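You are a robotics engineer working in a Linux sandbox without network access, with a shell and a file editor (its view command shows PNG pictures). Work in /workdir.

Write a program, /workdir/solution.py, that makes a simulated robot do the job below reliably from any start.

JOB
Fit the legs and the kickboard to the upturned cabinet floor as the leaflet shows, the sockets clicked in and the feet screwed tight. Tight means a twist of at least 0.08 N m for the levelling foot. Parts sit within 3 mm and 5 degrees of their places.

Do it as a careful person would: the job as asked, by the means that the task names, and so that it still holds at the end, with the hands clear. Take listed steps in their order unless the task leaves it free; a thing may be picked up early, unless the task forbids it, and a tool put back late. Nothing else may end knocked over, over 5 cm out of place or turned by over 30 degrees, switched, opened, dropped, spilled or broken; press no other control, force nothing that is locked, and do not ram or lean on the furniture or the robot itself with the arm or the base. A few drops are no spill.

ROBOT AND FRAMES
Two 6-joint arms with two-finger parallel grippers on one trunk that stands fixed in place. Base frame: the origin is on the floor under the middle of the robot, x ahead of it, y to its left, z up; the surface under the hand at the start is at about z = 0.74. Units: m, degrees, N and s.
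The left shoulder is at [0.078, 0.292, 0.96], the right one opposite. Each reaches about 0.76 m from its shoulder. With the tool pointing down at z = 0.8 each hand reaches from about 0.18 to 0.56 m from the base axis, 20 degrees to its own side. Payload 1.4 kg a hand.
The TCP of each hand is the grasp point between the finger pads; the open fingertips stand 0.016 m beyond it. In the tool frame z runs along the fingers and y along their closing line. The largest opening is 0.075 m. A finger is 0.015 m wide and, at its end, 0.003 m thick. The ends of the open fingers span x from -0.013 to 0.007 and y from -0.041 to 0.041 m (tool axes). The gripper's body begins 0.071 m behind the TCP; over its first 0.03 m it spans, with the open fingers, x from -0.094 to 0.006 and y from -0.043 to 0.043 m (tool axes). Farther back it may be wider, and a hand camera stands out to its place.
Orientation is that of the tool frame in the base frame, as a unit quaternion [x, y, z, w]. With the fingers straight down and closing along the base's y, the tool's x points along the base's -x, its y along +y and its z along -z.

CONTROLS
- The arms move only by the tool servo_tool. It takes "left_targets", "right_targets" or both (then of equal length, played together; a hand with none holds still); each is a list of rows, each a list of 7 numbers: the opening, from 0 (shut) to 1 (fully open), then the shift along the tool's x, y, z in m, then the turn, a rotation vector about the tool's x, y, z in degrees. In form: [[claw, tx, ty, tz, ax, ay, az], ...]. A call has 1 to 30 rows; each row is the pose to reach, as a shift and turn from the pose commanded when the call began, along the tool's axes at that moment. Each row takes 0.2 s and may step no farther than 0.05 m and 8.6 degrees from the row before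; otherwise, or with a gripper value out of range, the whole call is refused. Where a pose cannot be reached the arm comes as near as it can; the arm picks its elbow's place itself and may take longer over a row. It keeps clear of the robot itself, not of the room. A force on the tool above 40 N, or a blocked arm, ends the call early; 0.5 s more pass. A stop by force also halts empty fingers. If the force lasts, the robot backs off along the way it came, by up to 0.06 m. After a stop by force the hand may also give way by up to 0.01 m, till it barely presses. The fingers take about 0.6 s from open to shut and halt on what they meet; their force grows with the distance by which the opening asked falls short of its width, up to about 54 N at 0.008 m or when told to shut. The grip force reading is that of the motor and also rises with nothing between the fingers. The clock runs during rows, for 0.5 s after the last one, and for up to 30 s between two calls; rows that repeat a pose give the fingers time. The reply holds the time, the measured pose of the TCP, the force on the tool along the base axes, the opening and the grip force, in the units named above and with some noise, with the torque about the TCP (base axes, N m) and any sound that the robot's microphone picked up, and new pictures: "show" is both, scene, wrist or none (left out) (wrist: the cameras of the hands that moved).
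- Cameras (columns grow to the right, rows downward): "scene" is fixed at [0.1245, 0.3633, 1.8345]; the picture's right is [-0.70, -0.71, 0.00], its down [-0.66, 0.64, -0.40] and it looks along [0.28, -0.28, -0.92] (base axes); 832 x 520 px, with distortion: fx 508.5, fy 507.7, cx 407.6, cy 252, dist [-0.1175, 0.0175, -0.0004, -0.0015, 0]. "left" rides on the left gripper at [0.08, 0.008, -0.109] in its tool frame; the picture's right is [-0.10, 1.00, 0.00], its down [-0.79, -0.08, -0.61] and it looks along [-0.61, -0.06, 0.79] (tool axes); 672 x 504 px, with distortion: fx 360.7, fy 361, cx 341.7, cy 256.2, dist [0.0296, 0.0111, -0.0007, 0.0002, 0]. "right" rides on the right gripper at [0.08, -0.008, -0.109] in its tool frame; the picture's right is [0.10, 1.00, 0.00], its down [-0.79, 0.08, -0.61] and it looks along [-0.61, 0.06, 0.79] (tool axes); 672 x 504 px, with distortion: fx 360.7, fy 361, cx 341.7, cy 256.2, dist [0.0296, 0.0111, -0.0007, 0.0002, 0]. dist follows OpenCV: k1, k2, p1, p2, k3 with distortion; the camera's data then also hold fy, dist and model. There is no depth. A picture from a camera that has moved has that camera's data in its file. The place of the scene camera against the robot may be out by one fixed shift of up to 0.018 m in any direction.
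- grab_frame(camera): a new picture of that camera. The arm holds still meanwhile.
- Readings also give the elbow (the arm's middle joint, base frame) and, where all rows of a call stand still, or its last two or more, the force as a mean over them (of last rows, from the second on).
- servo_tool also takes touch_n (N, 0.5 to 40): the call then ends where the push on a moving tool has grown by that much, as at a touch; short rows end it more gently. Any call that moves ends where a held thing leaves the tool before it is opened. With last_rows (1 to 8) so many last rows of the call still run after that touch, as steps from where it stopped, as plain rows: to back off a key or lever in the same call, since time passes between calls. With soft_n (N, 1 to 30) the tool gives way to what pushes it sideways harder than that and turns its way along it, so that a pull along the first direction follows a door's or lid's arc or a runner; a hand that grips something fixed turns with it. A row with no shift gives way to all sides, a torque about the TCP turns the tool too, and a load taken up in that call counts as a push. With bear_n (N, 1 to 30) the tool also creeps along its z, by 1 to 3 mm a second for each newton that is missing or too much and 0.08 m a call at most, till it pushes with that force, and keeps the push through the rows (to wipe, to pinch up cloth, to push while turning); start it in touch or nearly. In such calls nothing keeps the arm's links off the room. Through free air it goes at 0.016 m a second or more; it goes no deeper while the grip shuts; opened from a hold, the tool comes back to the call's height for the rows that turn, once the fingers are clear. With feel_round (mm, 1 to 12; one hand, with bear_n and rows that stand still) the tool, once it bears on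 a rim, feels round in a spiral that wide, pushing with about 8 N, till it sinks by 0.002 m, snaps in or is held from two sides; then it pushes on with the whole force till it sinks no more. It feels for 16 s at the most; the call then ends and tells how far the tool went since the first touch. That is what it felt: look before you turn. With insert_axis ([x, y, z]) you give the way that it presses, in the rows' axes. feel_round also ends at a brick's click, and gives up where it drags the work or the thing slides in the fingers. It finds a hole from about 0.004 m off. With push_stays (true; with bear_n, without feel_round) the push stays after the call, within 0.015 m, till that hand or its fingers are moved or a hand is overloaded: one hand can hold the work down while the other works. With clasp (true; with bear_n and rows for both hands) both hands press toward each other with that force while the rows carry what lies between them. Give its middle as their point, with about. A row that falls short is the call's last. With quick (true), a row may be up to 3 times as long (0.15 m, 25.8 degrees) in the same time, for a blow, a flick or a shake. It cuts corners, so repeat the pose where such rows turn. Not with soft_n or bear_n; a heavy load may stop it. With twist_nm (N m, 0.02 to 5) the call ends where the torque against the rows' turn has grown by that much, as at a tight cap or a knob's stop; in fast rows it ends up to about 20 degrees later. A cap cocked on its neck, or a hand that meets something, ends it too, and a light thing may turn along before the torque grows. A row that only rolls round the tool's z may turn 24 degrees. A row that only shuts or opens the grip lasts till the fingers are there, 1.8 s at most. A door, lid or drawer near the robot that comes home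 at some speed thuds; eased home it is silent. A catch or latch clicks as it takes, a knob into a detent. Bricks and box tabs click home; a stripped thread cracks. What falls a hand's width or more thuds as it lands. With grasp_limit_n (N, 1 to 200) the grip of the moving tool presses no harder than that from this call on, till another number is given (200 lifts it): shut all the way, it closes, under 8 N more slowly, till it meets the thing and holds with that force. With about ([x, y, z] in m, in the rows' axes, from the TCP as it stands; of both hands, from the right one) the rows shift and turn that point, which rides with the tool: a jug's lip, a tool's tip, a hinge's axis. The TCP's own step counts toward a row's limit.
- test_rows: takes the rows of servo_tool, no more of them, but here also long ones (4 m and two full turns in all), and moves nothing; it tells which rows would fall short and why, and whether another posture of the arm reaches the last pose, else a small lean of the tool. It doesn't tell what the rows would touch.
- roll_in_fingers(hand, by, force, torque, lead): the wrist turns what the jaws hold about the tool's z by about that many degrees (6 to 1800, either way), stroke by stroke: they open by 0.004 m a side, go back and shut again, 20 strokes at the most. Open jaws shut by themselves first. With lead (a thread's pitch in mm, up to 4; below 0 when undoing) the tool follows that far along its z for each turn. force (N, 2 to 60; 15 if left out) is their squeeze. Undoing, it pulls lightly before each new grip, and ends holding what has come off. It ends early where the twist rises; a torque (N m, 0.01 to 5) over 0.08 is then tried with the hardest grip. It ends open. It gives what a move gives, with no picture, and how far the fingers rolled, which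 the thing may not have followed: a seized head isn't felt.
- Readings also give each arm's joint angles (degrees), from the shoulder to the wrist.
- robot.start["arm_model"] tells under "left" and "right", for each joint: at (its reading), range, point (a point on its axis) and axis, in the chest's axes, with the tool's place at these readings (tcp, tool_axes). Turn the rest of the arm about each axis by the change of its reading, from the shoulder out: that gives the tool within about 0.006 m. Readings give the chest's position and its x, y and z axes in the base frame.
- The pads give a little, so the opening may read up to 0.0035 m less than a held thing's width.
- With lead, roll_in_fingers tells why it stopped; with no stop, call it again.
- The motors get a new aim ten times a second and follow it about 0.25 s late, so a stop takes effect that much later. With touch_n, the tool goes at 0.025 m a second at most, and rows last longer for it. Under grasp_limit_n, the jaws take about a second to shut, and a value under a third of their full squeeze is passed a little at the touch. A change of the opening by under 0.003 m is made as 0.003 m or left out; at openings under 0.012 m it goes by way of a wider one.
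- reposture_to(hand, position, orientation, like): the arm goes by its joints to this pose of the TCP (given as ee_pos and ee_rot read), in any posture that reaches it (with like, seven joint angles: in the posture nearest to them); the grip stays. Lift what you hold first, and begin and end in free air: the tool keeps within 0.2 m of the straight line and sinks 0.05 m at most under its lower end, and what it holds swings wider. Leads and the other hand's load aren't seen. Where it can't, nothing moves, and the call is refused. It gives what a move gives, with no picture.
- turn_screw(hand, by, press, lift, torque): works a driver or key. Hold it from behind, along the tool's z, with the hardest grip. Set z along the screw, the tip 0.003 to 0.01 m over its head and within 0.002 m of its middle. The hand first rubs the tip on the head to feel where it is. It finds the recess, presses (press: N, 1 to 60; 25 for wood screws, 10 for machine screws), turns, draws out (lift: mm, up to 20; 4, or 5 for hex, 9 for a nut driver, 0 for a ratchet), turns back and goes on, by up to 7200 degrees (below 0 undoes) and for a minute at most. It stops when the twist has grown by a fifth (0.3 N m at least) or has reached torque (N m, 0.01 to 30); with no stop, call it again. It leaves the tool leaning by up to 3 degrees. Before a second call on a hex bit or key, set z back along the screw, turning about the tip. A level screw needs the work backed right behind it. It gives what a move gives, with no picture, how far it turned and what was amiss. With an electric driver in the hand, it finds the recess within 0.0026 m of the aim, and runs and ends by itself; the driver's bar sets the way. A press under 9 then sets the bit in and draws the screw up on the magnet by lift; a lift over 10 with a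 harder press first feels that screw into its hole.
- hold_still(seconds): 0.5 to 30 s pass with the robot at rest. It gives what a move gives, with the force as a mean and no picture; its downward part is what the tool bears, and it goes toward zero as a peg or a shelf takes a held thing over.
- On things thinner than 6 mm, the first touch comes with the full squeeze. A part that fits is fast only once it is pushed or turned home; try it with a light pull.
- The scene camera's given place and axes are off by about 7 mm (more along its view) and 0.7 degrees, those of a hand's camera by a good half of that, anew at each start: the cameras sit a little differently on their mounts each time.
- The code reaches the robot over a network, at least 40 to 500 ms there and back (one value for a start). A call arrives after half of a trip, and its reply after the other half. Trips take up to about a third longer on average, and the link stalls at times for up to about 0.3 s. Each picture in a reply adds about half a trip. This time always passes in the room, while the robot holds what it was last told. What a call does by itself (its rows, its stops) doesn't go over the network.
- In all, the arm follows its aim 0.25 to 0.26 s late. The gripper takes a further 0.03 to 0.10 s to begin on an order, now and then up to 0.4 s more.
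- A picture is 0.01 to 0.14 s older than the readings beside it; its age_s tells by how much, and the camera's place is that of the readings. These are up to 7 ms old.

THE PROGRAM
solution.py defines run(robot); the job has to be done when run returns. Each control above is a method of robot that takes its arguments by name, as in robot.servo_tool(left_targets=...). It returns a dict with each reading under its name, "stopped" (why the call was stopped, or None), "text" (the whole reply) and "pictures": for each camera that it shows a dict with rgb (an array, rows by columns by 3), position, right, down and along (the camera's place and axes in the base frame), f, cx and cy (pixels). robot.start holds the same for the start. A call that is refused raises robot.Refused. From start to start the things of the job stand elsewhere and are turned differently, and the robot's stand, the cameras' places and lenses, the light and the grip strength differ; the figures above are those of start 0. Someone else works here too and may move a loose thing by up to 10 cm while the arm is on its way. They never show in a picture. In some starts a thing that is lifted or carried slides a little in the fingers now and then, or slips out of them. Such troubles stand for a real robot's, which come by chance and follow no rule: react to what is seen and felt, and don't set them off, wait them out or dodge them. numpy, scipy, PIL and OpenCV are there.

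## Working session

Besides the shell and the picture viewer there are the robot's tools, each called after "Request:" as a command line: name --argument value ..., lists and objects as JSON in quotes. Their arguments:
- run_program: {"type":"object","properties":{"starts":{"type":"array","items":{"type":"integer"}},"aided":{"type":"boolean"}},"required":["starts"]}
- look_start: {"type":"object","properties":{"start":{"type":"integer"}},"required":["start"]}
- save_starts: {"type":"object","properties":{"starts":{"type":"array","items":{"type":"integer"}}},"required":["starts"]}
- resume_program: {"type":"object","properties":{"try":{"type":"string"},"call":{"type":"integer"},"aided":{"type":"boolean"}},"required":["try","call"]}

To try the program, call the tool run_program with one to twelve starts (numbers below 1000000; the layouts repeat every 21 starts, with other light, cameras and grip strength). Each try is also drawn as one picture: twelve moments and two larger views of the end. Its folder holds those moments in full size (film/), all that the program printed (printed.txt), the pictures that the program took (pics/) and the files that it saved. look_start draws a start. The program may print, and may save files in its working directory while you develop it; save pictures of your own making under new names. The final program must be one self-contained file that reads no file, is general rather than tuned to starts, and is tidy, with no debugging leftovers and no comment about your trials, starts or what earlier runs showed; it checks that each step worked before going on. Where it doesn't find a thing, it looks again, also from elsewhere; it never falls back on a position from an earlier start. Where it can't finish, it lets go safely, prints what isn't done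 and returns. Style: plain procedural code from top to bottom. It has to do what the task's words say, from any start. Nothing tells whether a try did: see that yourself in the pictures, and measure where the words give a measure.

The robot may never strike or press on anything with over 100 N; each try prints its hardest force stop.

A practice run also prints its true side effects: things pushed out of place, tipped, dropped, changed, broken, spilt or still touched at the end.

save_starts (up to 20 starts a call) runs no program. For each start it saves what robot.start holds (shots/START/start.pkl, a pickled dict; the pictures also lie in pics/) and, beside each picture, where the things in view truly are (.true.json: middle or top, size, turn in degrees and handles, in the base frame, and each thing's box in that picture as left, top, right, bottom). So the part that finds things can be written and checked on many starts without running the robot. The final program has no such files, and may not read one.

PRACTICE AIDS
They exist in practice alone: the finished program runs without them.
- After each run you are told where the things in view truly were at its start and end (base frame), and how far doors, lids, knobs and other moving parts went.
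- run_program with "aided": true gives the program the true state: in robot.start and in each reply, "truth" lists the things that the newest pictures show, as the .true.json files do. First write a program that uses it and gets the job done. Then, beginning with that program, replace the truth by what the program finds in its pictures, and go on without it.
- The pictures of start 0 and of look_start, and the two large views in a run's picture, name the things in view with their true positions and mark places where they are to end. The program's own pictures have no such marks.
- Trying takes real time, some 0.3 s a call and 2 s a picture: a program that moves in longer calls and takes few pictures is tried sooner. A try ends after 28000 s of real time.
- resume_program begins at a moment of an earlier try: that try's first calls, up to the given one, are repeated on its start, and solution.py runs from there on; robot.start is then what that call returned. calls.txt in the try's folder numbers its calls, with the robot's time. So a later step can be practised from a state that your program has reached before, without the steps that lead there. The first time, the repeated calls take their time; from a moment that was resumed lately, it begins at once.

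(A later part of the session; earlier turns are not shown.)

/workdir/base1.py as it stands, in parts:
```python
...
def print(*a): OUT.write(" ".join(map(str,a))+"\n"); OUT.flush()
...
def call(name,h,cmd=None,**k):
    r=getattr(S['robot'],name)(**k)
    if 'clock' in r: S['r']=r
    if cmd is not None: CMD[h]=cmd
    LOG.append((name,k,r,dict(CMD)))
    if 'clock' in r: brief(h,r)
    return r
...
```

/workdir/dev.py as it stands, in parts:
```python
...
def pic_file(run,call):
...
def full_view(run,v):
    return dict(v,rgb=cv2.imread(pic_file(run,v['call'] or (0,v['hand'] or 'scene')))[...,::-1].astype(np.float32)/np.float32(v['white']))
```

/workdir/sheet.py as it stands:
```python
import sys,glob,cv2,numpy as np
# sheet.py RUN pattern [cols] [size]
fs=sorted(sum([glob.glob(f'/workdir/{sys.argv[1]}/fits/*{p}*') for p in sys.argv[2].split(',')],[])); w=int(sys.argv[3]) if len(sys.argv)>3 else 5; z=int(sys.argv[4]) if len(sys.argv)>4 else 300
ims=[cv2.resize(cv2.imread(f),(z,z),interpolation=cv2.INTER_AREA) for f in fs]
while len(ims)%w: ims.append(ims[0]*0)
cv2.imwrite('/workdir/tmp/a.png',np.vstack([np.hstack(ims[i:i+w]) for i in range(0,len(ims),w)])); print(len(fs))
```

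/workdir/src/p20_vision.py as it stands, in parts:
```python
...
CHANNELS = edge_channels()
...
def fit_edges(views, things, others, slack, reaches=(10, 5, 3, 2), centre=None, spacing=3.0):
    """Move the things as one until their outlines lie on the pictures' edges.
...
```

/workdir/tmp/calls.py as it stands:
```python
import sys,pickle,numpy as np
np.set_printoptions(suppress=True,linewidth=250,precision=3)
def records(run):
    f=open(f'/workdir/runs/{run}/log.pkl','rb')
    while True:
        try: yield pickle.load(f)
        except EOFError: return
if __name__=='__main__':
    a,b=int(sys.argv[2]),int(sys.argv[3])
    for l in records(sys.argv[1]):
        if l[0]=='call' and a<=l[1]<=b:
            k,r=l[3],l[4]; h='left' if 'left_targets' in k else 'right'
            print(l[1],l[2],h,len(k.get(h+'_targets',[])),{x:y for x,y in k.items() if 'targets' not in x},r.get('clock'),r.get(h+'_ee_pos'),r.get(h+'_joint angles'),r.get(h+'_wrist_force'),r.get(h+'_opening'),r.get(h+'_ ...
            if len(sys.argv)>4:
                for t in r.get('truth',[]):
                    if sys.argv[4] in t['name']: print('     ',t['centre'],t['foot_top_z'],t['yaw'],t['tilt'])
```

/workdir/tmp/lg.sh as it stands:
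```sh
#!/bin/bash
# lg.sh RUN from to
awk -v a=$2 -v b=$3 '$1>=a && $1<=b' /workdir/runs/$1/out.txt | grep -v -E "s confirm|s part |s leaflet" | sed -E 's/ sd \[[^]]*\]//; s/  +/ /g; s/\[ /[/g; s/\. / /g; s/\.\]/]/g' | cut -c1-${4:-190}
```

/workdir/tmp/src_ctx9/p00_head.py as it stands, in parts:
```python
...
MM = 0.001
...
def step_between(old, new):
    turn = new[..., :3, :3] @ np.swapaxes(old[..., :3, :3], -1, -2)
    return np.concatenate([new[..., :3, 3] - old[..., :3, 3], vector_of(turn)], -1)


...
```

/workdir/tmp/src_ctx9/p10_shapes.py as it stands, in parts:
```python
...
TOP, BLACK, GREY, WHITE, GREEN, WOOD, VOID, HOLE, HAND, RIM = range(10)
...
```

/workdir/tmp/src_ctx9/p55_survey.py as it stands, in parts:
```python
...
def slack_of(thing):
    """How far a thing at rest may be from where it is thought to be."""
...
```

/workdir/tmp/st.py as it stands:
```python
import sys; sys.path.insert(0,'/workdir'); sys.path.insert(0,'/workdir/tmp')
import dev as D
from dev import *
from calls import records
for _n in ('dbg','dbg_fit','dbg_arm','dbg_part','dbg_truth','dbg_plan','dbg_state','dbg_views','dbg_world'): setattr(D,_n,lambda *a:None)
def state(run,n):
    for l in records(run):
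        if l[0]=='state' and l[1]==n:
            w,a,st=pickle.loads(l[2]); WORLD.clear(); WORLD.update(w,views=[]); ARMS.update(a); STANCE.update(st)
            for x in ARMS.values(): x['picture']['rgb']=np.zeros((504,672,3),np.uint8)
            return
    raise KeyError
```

```bash
cd /workdir && python3 tmp/calls.py 033_start11 356 361 "cabinet leg" | cut -c1-170 | grep -E "^[0-9]|0\.39|0\.40|0\.38|0\.41"; python3 tmp/calls.py 033_start11 356 361 "foot" | cut -c1-170 | grep -E "0\.39|0\.40|0\.38|0\.41" | grep -v servo;  python3 tmp/calls.py 033_start11 356 361 "clip" | cut -c1-170 | grep -v servo; bash tmp/lg.sh 033_start11 346 360 210 | grep -E "fit " | cut -c1-120; python3 sheet.py runs/033_start11 0349_,0356_,0358_,0360_ 3
```

```text
356 servo_tool right 7 {'show': 'wrist'} 1038.3 [0.3939, -0.1092, 0.9292] [28.0, 22.4, 0.0, 88.4, 55.7, 87.4, 4.9] [-1.6, -1.5, 1.0] 0.053 60.0
      [0.386, 0.112, 0.808] [0.761, 0.856] -87.0 0
      [0.397, -0.118, 0.809] [0.761, 0.856] -87.0 0
357 servo_tool right 5 {} 1040.4 [0.3932, -0.1092, 0.9173] [28.1, 24.2, 0.0, 88.6, 55.3, 87.3, 4.9] [-0.6, -0.8, 0.3] 0.053 60.4
      [0.386, 0.112, 0.808] [0.761, 0.856] -87.0 0
      [0.397, -0.118, 0.809] [0.761, 0.856] -87.0 0
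358 servo_tool right 5 {'show': 'wrist'} 1042.2 [0.3876, -0.1103, 0.9064] [28.7, 22.9, 0.0, 93.0, 51.6, 88.3, 5.4] [2.6, 0.9, 1.6] 0.053 59.9
      [0.386, 0.112, 0.808] [0.761, 0.856] -87.0 0
      [0.396, -0.118, 0.81] [0.762, 0.858] -87.0 2
359 servo_tool right 6 {} 1044.5 [0.3894, -0.1138, 0.9413] [27.6, 20.6, 0.0, 88.2, 57.5, 87.0, 4.6] [-0.2, 0.7, -3.9] 0.053 60.2
      [0.386, 0.112, 0.808] [0.761, 0.856] -87.0 0
      [0.397, -0.117, 0.843] [0.795, 0.892] -87.0 3
360 servo_tool right 7 {'show': 'wrist'} 1046.7 [0.3916, -0.107, 0.928] [29.0, 21.5, 0.0, 90.0, 54.3, 88.6, 5.8] [0.2, -1.0, 1.1] 0.053 59.5
      [0.386, 0.112, 0.808] [0.761, 0.856] -87.0 0
      [0.402, -0.114, 0.832] [0.784, 0.881] -87.0 3
361 servo_tool right 5 {} 1048.8 [0.3915, -0.1069, 0.9267] [28.9, 21.8, 0.0, 89.9, 54.3, 88.5, 5.7] [-4.7, -3.5, 5.0] 0.053 60.3
      [0.386, 0.112, 0.808] [0.761, 0.856] -87.0 0
      [0.402, -0.114, 0.832] [0.783, 0.88] -87.0 3
      [0.388, -0.406, 0.772] [0.74, 0.804] -8.0 0
      [0.399, -0.117, 0.895] [0.862, 0.927] -177.0 1
      [0.388, -0.406, 0.772] [0.74, 0.804] -8.0 0
      [0.398, -0.117, 0.883] [0.85, 0.916] -177.0 2
      [0.388, -0.406, 0.772] [0.74, 0.804] -8.0 0
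      [0.394, -0.119, 0.871] [0.838, 0.904] -177.0 2
      [0.388, -0.406, 0.772] [0.74, 0.804] -8.0 0
      [0.395, -0.119, 0.905] [0.871, 0.939] -177.0 3
      [0.388, -0.406, 0.772] [0.74, 0.804] -8.0 0
      [0.399, -0.115, 0.894] [0.86, 0.928] -177.0 3
      [0.388, -0.406, 0.772] [0.74, 0.804] -8.0 0
      [0.399, -0.115, 0.893] [0.859, 0.927] -177.0 3
      [0.407, -0.118, 0.792] [0.784, 0.8] -88.0 0
      [0.396, 0.113, 0.792] [0.784, 0.8] -87.0 0
      [0.407, -0.118, 0.792] [0.784, 0.8] -88.0 0
      [0.396, 0.113, 0.792] [0.784, 0.8] -87.0 0
      [0.406, -0.118, 0.792] [0.784, 0.8] -87.0 0
      [0.396, 0.113, 0.792] [0.784, 0.8] -87.0 0
      [0.41, -0.116, 0.792] [0.784, 0.8] -92.0 0
      [0.396, 0.113, 0.792] [0.784, 0.8] -87.0 0
      [0.415, -0.114, 0.792] [0.78, 0.803] -95.0 5
      [0.396, 0.113, 0.792] [0.784, 0.8] -87.0 0
      [0.415, -0.114, 0.792] [0.781, 0.803] -95.0 5
      [0.396, 0.113, 0.792] [0.784, 0.8] -87.0 0
348 1023s fit m foot 0.95 120 d [0.2 0.9 -0.2 0.1 -0.1 -1.9] at [369.2 -70.8 870.5] 29.2 0.4
352 1030s fit floor holes 0.90 348 d [-1.9 1.1 -1.2 -0 -0.2 -0 ] at [385.7 -129.3 754.8] -89.1 0.2
354 1034s fit floor holes 0.89 359 d [0.1 -0.1 -1 0 -0.2 -0.1] at [385.8 -129.4 755 ] -89.1 0.3
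356 1038s fit floor holes 0.90 372 d [-0 0.1 -0.9 0 -0.3 0.1] at [385.8 -129.3 755.1] -89.1 0.3
358 1042s fit floor holes 0.86 301 d [-0 0.2 0.5 -0.2 -0.5 -0.2] at [385.7 -129.2 756.5] -89.3 0.6
360 1047s fit floor holes 0.78 313 d [-0.4 -0.3 -1.7 0 -0.4 0.1] at [385.3 -129.4 754.3] -89.1 0.4
3
```

View /workdir/tmp/a.png

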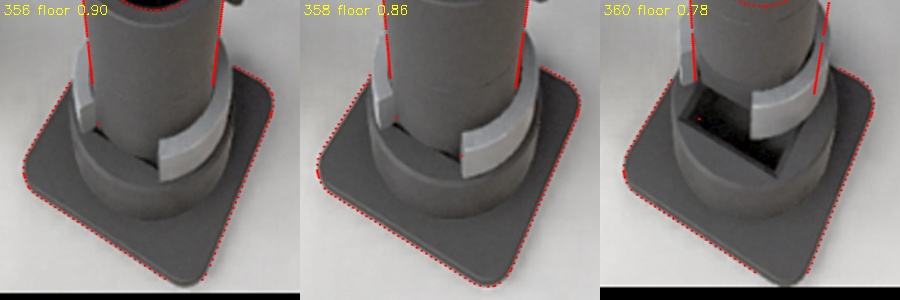

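```bash
cd /workdir && for a in "033_start10 285 292" "033_start10 315 318" "033_start11 288 294" "033_start6 66 72" "033_start4 275 286" "033_start8 389 394"; do set -- $a; echo "== $1"; bash tmp/lg.sh $1 $2 $3 150 | grep -v -E "resync|WORLD|fit floor" | tail -9; done
```

```text
== 033_start10
289 821s lower -1 0 err 0.4 0.6 -1.1 0.2 0.1 -0 lag 0.2 1.6 0.8 -1.3 0.6 0.6 F 0 -0 2 T -0.05 0.07 0.06
290 822s lower -3 0 err 0.4 0.4 -1.3 0.1 -0 0 lag 0.1 1.8 0.9 -1.6 1 0.6 F -0 -1 5 T 0.04 0.16 0.08
292 825s open r tcp [351.9 87.5 776.7] lag [0.1 0.8 0.2 -0.8 0.5 0.5] F [-2.2 -3.7 1.2] T [-0.04, 0.07, 0.0] o 61.9 0
== 033_start10
315 903s STATE step
315 903s PLAN clip [354 92 763] tilt 0 left seat 2 slant 12 pad [0 0 13] [35 32 113 23 88 -9]
316 912s fit m clip 0.50 94 d [-1.5 -0.3 -5.1 0 0 -0.2] at [352.2 91.4 750.5] -135.2 0.1
316 912s TROUBLE a clip isn't where it was
== 033_start11
290 833s lower -1 0 err -0.3 -0.8 -0.4 -0.1 -0 0.1 lag 0.4 1.7 0.6 -1.1 1 0.5 F 0 -2 3 T -0.02 0.01 0.06
291 835s lower -3 0 err 2.7 3.2 -0.2 0.4 -0.4 0 lag 0.2 1.6 -0.4 -1.4 -0.9 0.4 F -3 -5 3 T -0.08 -0.08 0.08
293 838s open r tcp [258.6 19.8 777.9] lag [0.2 0.8 -0.5 -0.6 -0.4 0.5] F [-0.6 -1.9 0.7] T [-0.07, 0.05, 0.02] o 62.4 0.1
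294 840s fit m clip 0.38 122 d [2.9 -4.4 -0.6 -0 0 6.7] at [263.7 17.6 755.4] -68.3 0.0
294 840s TROUBLE a clip isn't where it was
== 033_start6
68 235s fit m socket 0.89 148 d [0 -0 0 -0 -0 -0.1] at [493 -12 758.8] -80.7 0.3
68 235s hover socket 0 3.88 [0.1 -0.3 0 ]
69 237s dropped err 0.3 0 -1.3 0.7 0.2 0.1 lag 0.2 2.1 0 -0.7 0.5 0.3 F -2 2 4 T 0.02 0.13 0
70 239s lower 5 0 err 0.7 0.3 6 0.5 0.1 0.2 lag -0.4 1.2 2 -2.6 -1.2 0.1 F 1 -1 6 T 0.15 0.04 -0.05
70 239s landed 0 err 0.2 -0.2 -3.5 0.5 0.2 0.1 lag -0.4 1.2 2 -2.6 -1.2 0.1 F 1 -1 6 T 0.15 0.04 -0.05
71 241s lower -0 8 err -1.1 -0.1 2.4 0.3 0.3 0 lag -0.5 4.6 3.1 -1 -1.1 -0.9 F -2 -0 15 T 0.09 -0.06 0.11
72 242s lower -0 16 err -1.8 -0.9 -0.3 -0 0.1 -0 lag -0.5 7.8 3.7 1.7 -1.1 -0.9 F -1 -0 20 T 0.14 0.06 0.1
== 033_start4
276 726s fit m clip 0.82 95 d [1.8 0.9 -1.3 0 0 0 ] at [673.5 -255.2 739.2] 137.1 0.1
279 732s fit m clip 0.00 0 d [0 0 0 0 0 0] at [673.5 -255.2 739.2] 137.1 0.1
279 732s poised 16 r tcp [663.5 -257.4 775.3] err [0.2 -0.4 0.5 0.1 0.1 -0 ] lag [0.6 1.7 1 -1.5 1.4 0.8] F [0.1 -0.8 2.7] T [0.05, 0.11, 0.1] o 61.6 
280 734s fit m clip 0.00 0 d [0 0 0 0 0 0] at [673.5 -255.2 739.2] 137.1 0.1
280 734s at grasp r tcp [671.3 -256.2 763.5] err [3.6 0.1 4 -0.1 -0.8 0.1] lag [0.5 1.9 -0.8 -1 1.3 0.6] F [-6.6 -1.1 2.1] T [0.07, 0.12, 0.11] o 61.6
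281 736s fit m clip 0.00 0 d [0 0 0 0 0 0] at [673.5 -255.2 739.2] 137.1 0.1
281 736s at grasp r tcp [668.9 -255.9 760.7] err [1.2 0.4 1.3 0 -0.4 -0.1] lag [0.3 1.9 0.6 1.2 0.8 0.6] F [-1.4 -0.9 2 ] T [0.04, -0.09, 0.1] o 61.6 
282 738s shut r tcp [666.9 -255.5 758.1] lag [0.2 0.7 0.1 0.1 0.8 0.4] F [-3.1 -0.9 0.8] T [0.06, -0.07, 0.04] o 17.6 0
283 740s TROUBLE the fingers missed the clip
== 033_start8
389 1068s STATE step
389 1068s PLAN foot [422 -116 767] tilt 54 right seat None slant 51 pad [0 0 52] [19 30 134 -28 62 -24] to [236 22 781] tilt 88
391 1088s fit m foot 0.38 46 d [-0 -8 -5 9 -8.1 1.4] at [407.7 -144.9 742.7] 138.5 41.7
391 1088s TROUBLE a foot isn't where it was
```

```bash
cd /workdir && cat > tmp/sh2.py <<'E'
import sys,glob,cv2,numpy as np
# sh2.py cols size RUN:pattern | RUN@call@hand ...
sys.path.insert(0,'/workdir')
cols,size=int(sys.argv[1]),int(sys.argv[2]); ims=[]
for a in sys.argv[3:]:
    if '@' in a:
        from dev import pic_file
        r,c,h=a.split('@'); im=cv2.imread(pic_file('runs/'+r,(int(c),{'l':'left','r':'right'}[h])))[::-1,::-1]; im=np.ascontiguousarray((255*(im/255.)**.7).astype(np.uint8)); cv2.putText(im,a[4:],(5,25),0,.8,(0,255,255),2); L=[im]
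    else:
        r,p=a.split(':'); L=[cv2.imread(f) for f in sorted(glob.glob(f'/workdir/runs/{r}/fits/{p}*'))[:3]]
    for im in L:
        s=size/max(im.shape[:2]); im=cv2.resize(im,None,fx=s,fy=s,interpolation=cv2.INTER_AREA); o=np.zeros((size,size,3),np.uint8); o[:im.shape[0],:im.shape[1]]=im[:size,:size]; ims.append(o)
while len(ims)%cols: ims.append(np.zeros_like(ims[0]))
cv2.imwrite('/workdir/tmp/a.png',np.vstack([np.hstack(ims[i:i+cols]) for i in range(0,len(ims),cols)]))
E
python3 tmp/sh2.py 4 300 033_start10:0293_ 033_start10:0316_ 033_start11:0294_ 033_start4:0276_ 033_start4@281@r 033_start8:0391_ 033_start6:0076_*socket 033_start6:0075_*socket; bash tmp/lg.sh 033_start6 72 77 170 | grep -v WORLD; python3 tmp/calls.py 033_start4 279 283 clip | cut -c1-150 | grep -v "0\.4[0-9]*, "; python3 tmp/calls.py 033_start8 390 391 foot | cut -c1-150 | grep -E "^ +\[0.4"
```

```text
72 242s lower -0 16 err -1.8 -0.9 -0.3 -0 0.1 -0 lag -0.5 7.8 3.7 1.7 -1.1 -0.9 F -1 -0 20 T 0.14 0.06 0.1
73 242s ! servo_tool {'heard': 'snap'}
73 244s lower -0 22 err -2.9 -0.1 -5.3 0.4 0.7 0 lag -0.4 9 3.7 4.2 -0.7 -1 F -7 4 24 T -0.09 -0.44 0.27
75 248s open l tcp [488 -9.3 780.1] lag [-0.2 1.5 0.4 0 -0.7 -0.5] F [-0.2 -0.1 -0 ] T [0.05, 0.0, 0.01] o 65.8 0.2
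76 250s fit floor holes 0.68 150 d [-5.4 2.9 6.2 0 -0.3 0.3] at [487.2 -7.2 762.2] -80.5 0.3
76 250s fit m socket 1.00 162 d [6.6 -3.6 -5.3 -0.1 0.2 -0.1] at [493.9 -10.8 747 ] -80.6 0.1
76 250s seated? socket [4.6 5.9 -5.3 -0.3 -0.1 -0.1] -0.13
76 250s truth socket [0.492, -0.021, 0.765] [0.746, 0.784] yaw 98 tilt 0
76 250s TROUBLE the socket hasn't stayed in its place
279 servo_tool right 8 {'show': 'wrist'} 731.6 [0.6624, -0.2702, 0.7757] [2.3, 70.2, 0.0, 43.8, 35.0, 86.1, -8.0] [0.2, -0.3, 2.6] 0.0616 0.0
      [0.373, -0.026, 0.792] [0.784, 0.801] 91.0 1
      [0.689, -0.347, 0.748] [0.74, 0.756] 140.0 0
280 servo_tool right 9 {'show': 'wrist'} 734.2 [0.6701, -0.2692, 0.764] [2.5, 73.2, 0.0, 40.9, 34.0, 86.3, -8.1] [-4.7, -0.8, 1.2] 0.0616 0.1
      [0.373, -0.026, 0.792] [0.784, 0.801] 91.0 1
      [0.689, -0.347, 0.748] [0.74, 0.756] 140.0 0
      [0.373, -0.026, 0.792] [0.784, 0.801] 91.0 1
      [0.689, -0.347, 0.748] [0.74, 0.756] 140.0 0
      [0.373, -0.026, 0.792] [0.784, 0.801] 91.0 1
      [0.689, -0.347, 0.748] [0.74, 0.756] 140.0 0
283 servo_tool right 4 {} 740.3 [0.6651, -0.2686, 0.7585] [2.5, 73.3, 0.0, 41.7, 34.2, 86.3, -7.8] [-8.5, -1.5, 0.1] 0.0618 0.0
      [0.373, -0.026, 0.792] [0.784, 0.801] 91.0 1
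      [0.689, -0.347, 0.748] [0.74, 0.756] 140.0 0
      [0.443, -0.123, 0.759] [0.719, 0.8] 109.0 71
      [0.401, -0.036, 0.858] [0.826, 0.89] -60.0 0
      [0.454, -0.362, 0.772] [0.74, 0.804] 4.0 0
      [0.443, -0.123, 0.759] [0.719, 0.8] 109.0 71
      [0.401, -0.036, 0.858] [0.826, 0.89] -60.0 0
      [0.454, -0.362, 0.772] [0.74, 0.804] 4.0 0
```

View /workdir/tmp/a.png

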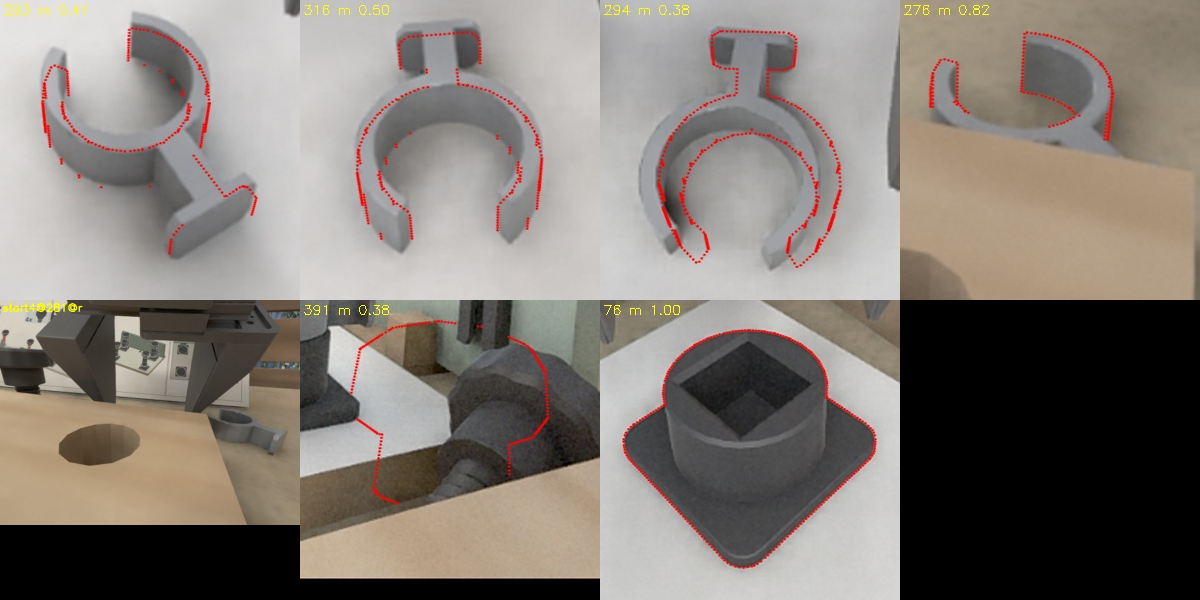

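```bash
cd /workdir && export OMP_NUM_THREADS=1 OPENBLAS_NUM_THREADS=1; cat > tmp/c5.py <<'E'
from st import *
import glob
# clip fits on the white floor: variants
CH0=CHANNELS.copy()
rows=[]
for d in sorted(glob.glob('/workdir/runs/03[23]_start*')):
    run=d.split('/')[-1]; seen=set()
    for l in records(run):
        if l[0]=='fit' and l[4][0]['kind']=='clip' and l[1] not in seen and abs(l[4][0]['pose'][2,3]-.756)<.005:
            seen.add(l[1]); v=full_view('runs/'+run,l[3][0]); out=[]
            for ch in (None,(2.5,0.3,-2.3),(1.8,0.5,-1.3)):
                CHANNELS[:]=CH0
                if ch: CHANNELS[GREY,WHITE]=ch; CHANNELS[WHITE,GREY]=-np.array(ch)
                for reaches in ((22,11,5,3,2),(7,4,3,2)):
                    f=fit_edges([v],l[4],l[5],slack_of(l[4][0])*(2,2,2,1,1,1),reaches); s=step_between(l[4][0]['pose'],f['pose'])
                    out.append('%.2f %4.1f %4.1f %4.1f'%(f['share'],*(s[:3]/MM)))
            print(run[2:3],run[9:],l[1],'|'.join(out))
E
cd tmp; python3 c5.py | head -50
```

```text
2 1 287 0.54  0.3  2.7 -2.9|0.54  0.3  2.7 -3.0|0.83  0.4  2.4  0.9|0.83  0.4  2.4  0.9|0.78  0.4  2.4  1.0|0.78  0.5  2.4  1.0
2 1 291 0.79 -0.5 -3.7 -0.3|0.79 -0.5 -3.7 -0.3|0.78 -0.4 -3.8 -0.5|0.78 -0.4 -3.8 -0.5|0.78 -0.5 -3.7 -0.4|0.78 -0.5 -3.7 -0.4
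2 1 293 0.89 -0.1  0.3  0.5|0.74  0.1  0.2  0.2|0.80  0.0  0.4  0.6|0.78  0.1  0.3  0.4|0.89 -0.0  0.3  0.5|0.76  0.1  0.2  0.3
2 2 424 0.74  1.0  0.8  1.3|0.74  1.0  0.8  1.3|0.67  1.0  0.8  1.4|0.67  1.0  0.8  1.4|0.71  1.0  0.9  1.3|0.71  1.0  0.9  1.3
2 2 467 0.80  1.8  0.4  0.1|0.80  1.8  0.4  0.1|0.73  1.9  0.4  0.2|0.73  1.9  0.4  0.2|0.79  1.9  0.4  0.1|0.79  1.9  0.4  0.1
2 2 470 0.51 -3.3 -1.2 -4.9|0.72 -3.2 -0.9  0.1|0.79 -3.1 -0.9 -0.1|0.79 -3.1 -0.9 -0.1|0.76 -3.2 -0.9  0.0|0.76 -3.2 -0.9  0.0
2 2 497 0.78 -0.4  0.5  0.1|0.78 -0.4  0.5  0.1|0.75 -0.3  0.4 -0.0|0.75 -0.3  0.4 -0.0|0.79 -0.3  0.5  0.1|0.79 -0.4  0.5  0.1
2 2 499 0.67 -0.2 -0.2  0.4|0.67 -0.2 -0.2  0.4|0.58  2.0 -1.2 -1.1|0.65 -0.2 -0.2  0.4|0.68 -0.2 -0.2  0.4|0.68 -0.2 -0.2  0.4
2 2 634 0.73  2.3  1.8  2.1|0.73  2.3  1.8  2.1|0.79  2.2  2.0  2.4|0.79  2.2  2.0  2.4|0.76  2.2  1.8  2.3|0.77  2.2  1.8  2.3
2 2 659 0.71 -0.3  0.7 -0.7|0.70 -0.2  0.7 -0.7|0.75 -0.2  0.7 -0.8|0.75 -0.2  0.7 -0.8|0.72 -0.2  0.7 -0.8|0.72 -0.2  0.7 -0.8
2 2 661 0.53  2.5 -3.9 -3.2|0.48 -0.6 -1.4  0.1|0.57  1.5 -3.0 -2.1|0.58  0.3 -1.9 -0.7|0.56  1.8 -3.5 -2.7|0.50 -0.4 -1.3  0.2
2 2 801 0.69  2.0  1.1  2.0|0.69  2.0  1.1  2.0|0.74  2.2  1.1  1.9|0.74  2.2  1.1  1.9|0.73  2.1  1.1  1.9|0.73  2.1  1.1  1.9
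2 2 824 0.70 -1.3 -0.3 -0.6|0.69 -1.3 -0.3 -0.6|0.70 -1.3 -0.3 -0.5|0.70 -1.3 -0.3 -0.5|0.72 -1.3 -0.3 -0.6|0.71 -1.3 -0.3 -0.6
2 2 826 0.63  0.9 -1.0 -0.5|0.53  0.4 -1.0 -0.4|0.48  1.8 -2.2 -2.0|0.48  0.5 -0.5  0.0|0.74 -0.1 -0.2  0.7|0.63  0.1 -0.8 -0.1
2 2 948 0.48 -0.2  0.6 -4.1|0.80 -0.3  0.6  1.0|0.79 -0.2  0.6  0.9|0.79 -0.2  0.6  0.9|0.80 -0.3  0.6  0.9|0.80 -0.3  0.6  0.9
2 2 1032 0.50  0.0 -0.7 -4.0|0.80  0.3 -0.5  0.8|0.81  0.3 -0.5  0.9|0.81  0.3 -0.5  0.9|0.82  0.3 -0.5  0.8|0.82  0.3 -0.5  0.8
2 2 1059 0.52 -0.0  0.9 -4.4|0.70 -0.4  0.6  0.7|0.70 -0.4  0.5  0.8|0.70 -0.4  0.5  0.8|0.71 -0.5  0.6  0.8|0.70 -0.5  0.6  0.8
2 3 256 0.76  0.7 -0.6  0.9|0.76  0.7 -0.6  0.9|0.76  0.9 -0.7  0.5|0.76  0.9 -0.7  0.5|0.80  0.8 -0.6  0.7|0.80  0.8 -0.6  0.7
2 3 258 0.78 -1.1 -0.8 -0.1|0.78 -1.1 -0.8 -0.1|0.80 -0.6 -1.1 -1.0|0.80 -0.6 -1.1 -1.0|0.80 -0.8 -1.0 -0.6|0.80 -0.8 -1.0 -0.6
2 3 260 0.52  0.0  0.5  0.9|0.54  0.3  0.2 -0.1|0.74  0.9 -0.1 -0.8|0.77  1.7 -0.8 -0.4|0.51  0.8  0.2  0.1|0.65  1.8 -0.6 -0.5
3 10 293 0.41  1.6  1.1 -5.8|0.73  1.4  1.0  1.1|0.73  1.4  1.1  0.8|0.73  1.4  1.1  0.8|0.75  1.4  1.1  0.9|0.75  1.4  1.1  1.0
3 10 316 0.50 -1.5 -0.3 -5.1|0.81 -1.4 -0.4 -0.2|0.83 -1.3 -0.5 -0.4|0.83 -1.3 -0.5 -0.4|0.82 -1.4 -0.4 -0.3|0.83 -1.4 -0.4 -0.3
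3 10 345 0.73 -0.6 -1.2 -0.6|0.73 -0.6 -1.2 -0.6|0.75 -0.5 -1.3 -0.8|0.75 -0.5 -1.3 -0.8|0.74 -0.5 -1.2 -0.7|0.74 -0.5 -1.2 -0.7
3 10 347 0.00  0.0  0.0  0.0|0.00  0.0  0.0  0.0|0.00  0.0  0.0  0.0|0.00  0.0  0.0  0.0|0.00  0.0  0.0  0.0|0.00  0.0  0.0  0.0
3 10 348 0.00  0.0  0.0  0.0|0.00  0.0  0.0  0.0|0.00  0.0  0.0  0.0|0.00  0.0  0.0  0.0|0.00  0.0  0.0  0.0|0.00  0.0  0.0  0.0
3 11 294 0.38  2.9 -4.4 -0.6|0.64  0.9 -0.4  1.5|0.75  1.0 -0.3  1.2|0.75  1.0 -0.3  1.2|0.48  7.3  0.3 -9.2|0.67  1.0 -0.3  1.3
3 11 318 0.75  0.0 -0.9 -0.4|0.75  0.0 -0.9 -0.4|0.80  0.1 -0.9 -0.5|0.80  0.1 -0.9 -0.5|0.79 -0.0 -0.9 -0.3|0.78 -0.0 -0.9 -0.4
3 11 320 0.60  0.5 -0.6 -0.1|0.72  0.2 -0.4  0.2|0.81 -0.7 -1.0  0.9|0.74  1.4 -0.7 -1.2|0.74  1.4 -0.9 -0.9|0.77  0.2 -1.3 -0.2
3 11 321 0.57  0.1 -0.1  0.6|0.57  0.1 -0.1  0.6|0.77  0.3 -0.2  0.5|0.76  0.3 -0.2  0.5|0.67  0.1 -0.1  0.7|0.67  0.1 -0.1  0.6
3 13 390 0.76  0.5 -0.5  0.8|0.76  0.5 -0.5  0.8|0.85  0.6 -0.5  0.5|0.85  0.6 -0.5  0.5|0.80  0.5 -0.5  0.8|0.79  0.5 -0.5  0.8
3 13 392 0.84 -0.4 -0.6 -0.0|0.84 -0.4 -0.6 -0.0|0.88 -0.2 -0.7 -0.4|0.88 -0.2 -0.7 -0.4|0.87 -0.3 -0.6 -0.2|0.87 -0.3 -0.6 -0.2
3 13 394 0.87 -0.4 -0.5  0.5|0.87 -0.4 -0.5  0.5|0.92 -0.1 -0.6 -0.0|0.90 -0.1 -0.7 -0.1|0.88 -0.1 -0.7 -0.1|0.87 -0.2 -0.6  0.0
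3 13 395 0.33  1.8 -0.3 -3.1|0.66  0.2  0.6  0.4|0.78  0.6  0.5 -0.3|0.81  0.7  0.4 -0.3|0.47  1.1  0.1 -1.5|0.66 -0.0  0.9  0.5
3 16 280 0.54  0.0  0.9 -3.9|0.80  0.5  0.6  1.1|0.76  0.3  0.7  0.8|0.76  0.3  0.7  0.8|0.57  0.0  0.8 -3.9|0.78  0.4  0.6  1.0
3 16 284 0.55  0.6 -0.5 -0.9|0.55  0.6 -0.5 -0.9|0.66  0.7 -0.5 -1.0|0.66  0.7 -0.5 -1.0|0.59  0.6 -0.5 -0.9|0.60  0.6 -0.5 -0.9
3 16 286 0.84  0.1 -0.8 -0.9|0.43  0.2 -4.6 -2.4|0.83  0.1 -1.2 -0.5|0.53 -2.2  0.7  1.7|0.39 -2.7  2.2 -2.4|0.46 -2.2  0.5  1.4
3 16 287 0.58  0.5 -2.7 -1.0|0.32 -1.1  1.6  0.5|0.64  0.3 -1.7 -1.1|0.72  0.6 -2.6 -2.2|0.48  0.9 -3.7 -1.5|0.78  0.8 -3.2 -2.9
3 4 327 0.86  1.7  0.1  0.8|0.86  1.7  0.1  0.8|0.87  1.8  0.1  0.7|0.87  1.8  0.1  0.7|0.88  1.7  0.1  0.8|0.88  1.7  0.1  0.8
3 4 329 0.76 -1.6 -2.3  0.0|0.76 -1.6 -2.3  0.0|0.80 -1.5 -2.4 -0.1|0.80 -1.5 -2.4 -0.1|0.76 -1.5 -2.4 -0.1|0.76 -1.5 -2.4 -0.1
3 4 332 0.80  0.7 -1.3 -0.5|0.79  0.7 -1.3 -0.5|0.84  0.7 -1.3 -0.4|0.84  0.7 -1.3 -0.4|0.82  0.7 -1.3 -0.5|0.82  0.7 -1.3 -0.5
3 4 333 0.77 -0.2  0.1  0.4|0.80 -0.1  0.0  0.2|0.89 -0.1  0.0  0.3|0.89 -0.1  0.0  0.3|0.87 -0.1  0.0  0.2|0.87 -0.1  0.0  0.2
3 6 306 0.53  0.4  0.9 -2.8|0.72  0.4  0.8  0.8|0.69  0.4  0.9  0.8|0.70  0.4  0.8  0.8|0.73  0.4  0.8  0.8|0.73  0.4  0.8  0.8
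3 6 310 0.73 -2.0 -1.4  0.1|0.73 -2.0 -1.4  0.1|0.84 -1.9 -1.4 -0.1|0.83 -1.9 -1.5 -0.1|0.77 -2.0 -1.4 -0.0|0.78 -2.0 -1.4 -0.0
3 6 312 0.77  0.0 -0.0  0.0|0.76 -0.1 -0.0  0.2|0.82  1.1 -0.8 -1.0|0.81  0.3 -0.2 -0.2|0.77 -0.0  0.0  0.1|0.72 -0.0 -0.0  0.1
3 6 313 0.60 -0.0  0.4  0.4|0.60 -0.0  0.4  0.4|0.74  0.3  0.2  0.1|0.74  0.3  0.2  0.1|0.65  0.1  0.3  0.3|0.66  0.1  0.3  0.3
```

```bash
cd /workdir && bash tmp/lg.sh 033_start5 714 745 150 | grep -E "waiting|sliding|s board|TROUB|PLAN|lower|truth|open"; python3 tmp/calls.py 033_start5 736 745 kick | cut -c1-60 | paste - - | cut -c1-120
```

```text
714 1903s PLAN board [553 64 804] tilt 0 left seat 0 slant 18 pad [-10 0 103] [23 75 14 85 73 -67]
735 1950s waiting [[-3.0, 7.4, 32.1], [-3.1, 8.3, 29.7]]
738 1953s waiting [[-0.7, 4.8, 31.8], [-0.7, 4.5, 30.5]]
739 1956s lower 28 0 err 0.9 1.5 20.1 0.5 0.5 0.3 lag 0.7 -3.8 0.9 1.1 -2.9 1.3 F 13 -4 -3 T 0.19 -0.16 0.02
740 1956s sliding 28 [[-1.2, 0.1, 20.0], [-1.2, 1.1, 17.8]]
741 1958s lower 22 0 err -0.9 2.2 18.6 0.5 0.4 0.3 lag 0.4 -2.9 -1.6 3.1 -3 -0.2 F 3 0 -7 T 0.12 -0.24 0.11
742 1958s sliding 22 [[-0.8, -0.2, 19.4], [-0.8, 0.8, 18.2]]
743 1960s lower 16 0 err 1.7 0 15.5 0.1 -0.2 0.2 lag 0.3 -2.6 0.5 1.1 -2.9 -0.2 F 10 -4 -2 T 0.16 -0.08 0.1
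744 1960s sliding 16 [[-1.7, 0.2, 16.1], [-1.7, 1.4, 14.8]]
745 1963s lower 11 0 err 0.5 1.6 9.2 0.3 0 0.2 lag 0.4 0.3 0.3 0.9 -2.9 -0.1 F 4 0 -2 T 0.17 -0.1 0.11
736 servo_tool left 4 {} 1951.3 [0.4813, 0.0965, 0.9141] [24	      [0.475, 0.081, 0.855] [0.794, 0.916] -90.0 1
737 servo_tool left 7 {} 1953.3 [0.4818, 0.0887, 0.9027] [25	      [0.478, 0.078, 0.845] [0.787, 0.903] -90.0 0
738 grab_frame right 0 {'camera': 'right'} None None None No	      [0.478, 0.078, 0.845] [0.787, 0.903] -90.0 0
739 servo_tool left 7 {} 1955.6 [0.4776, 0.0886, 0.892] [26.	      [0.474, 0.078, 0.833] [0.774, 0.892] -90.0 1
740 grab_frame right 0 {'camera': 'right'} None None None No	      [0.474, 0.078, 0.833] [0.774, 0.892] -90.0 1
741 servo_tool left 7 {} 1958.0 [0.4761, 0.0895, 0.8917] [26	      [0.473, 0.078, 0.833] [0.775, 0.891] -90.0 0
742 grab_frame right 0 {'camera': 'right'} None None None No	      [0.473, 0.078, 0.833] [0.775, 0.891] -90.0 0
743 servo_tool left 6 {} 1960.1 [0.477, 0.0889, 0.8884] [26.	      [0.473, 0.078, 0.83] [0.772, 0.888] -90.0 0
744 grab_frame right 0 {'camera': 'right'} None None None No	      [0.473, 0.078, 0.83] [0.772, 0.888] -90.0 0
745 servo_tool left 8 {} 1962.7 [0.4766, 0.0888, 0.8818] [26	      [0.473, 0.078, 0.824] [0.767, 0.882] -90.0 0
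```

```bash
cd /workdir && wc -l src/*.py
```

```text
   109 src/p00_head.py
   139 src/p10_shapes.py
   212 src/p20_vision.py
   102 src/p30_arm.py
   245 src/p40_moving.py
   246 src/p45_clearance.py
   236 src/p50_calibration.py
   339 src/p55_survey.py
   282 src/p60_planning.py
   251 src/p65_handling.py
   258 src/p70_fitting.py
   114 src/p80_board.py
   105 src/p90_run.py
  2638 total
batch 033 (aided 4,5,6,8,10,11,13,14,15,16,17,20): 8 ok; 11 failed; 15,17,20 died in survey (OOM with 12 parallel? 4 GB sandbox)
```

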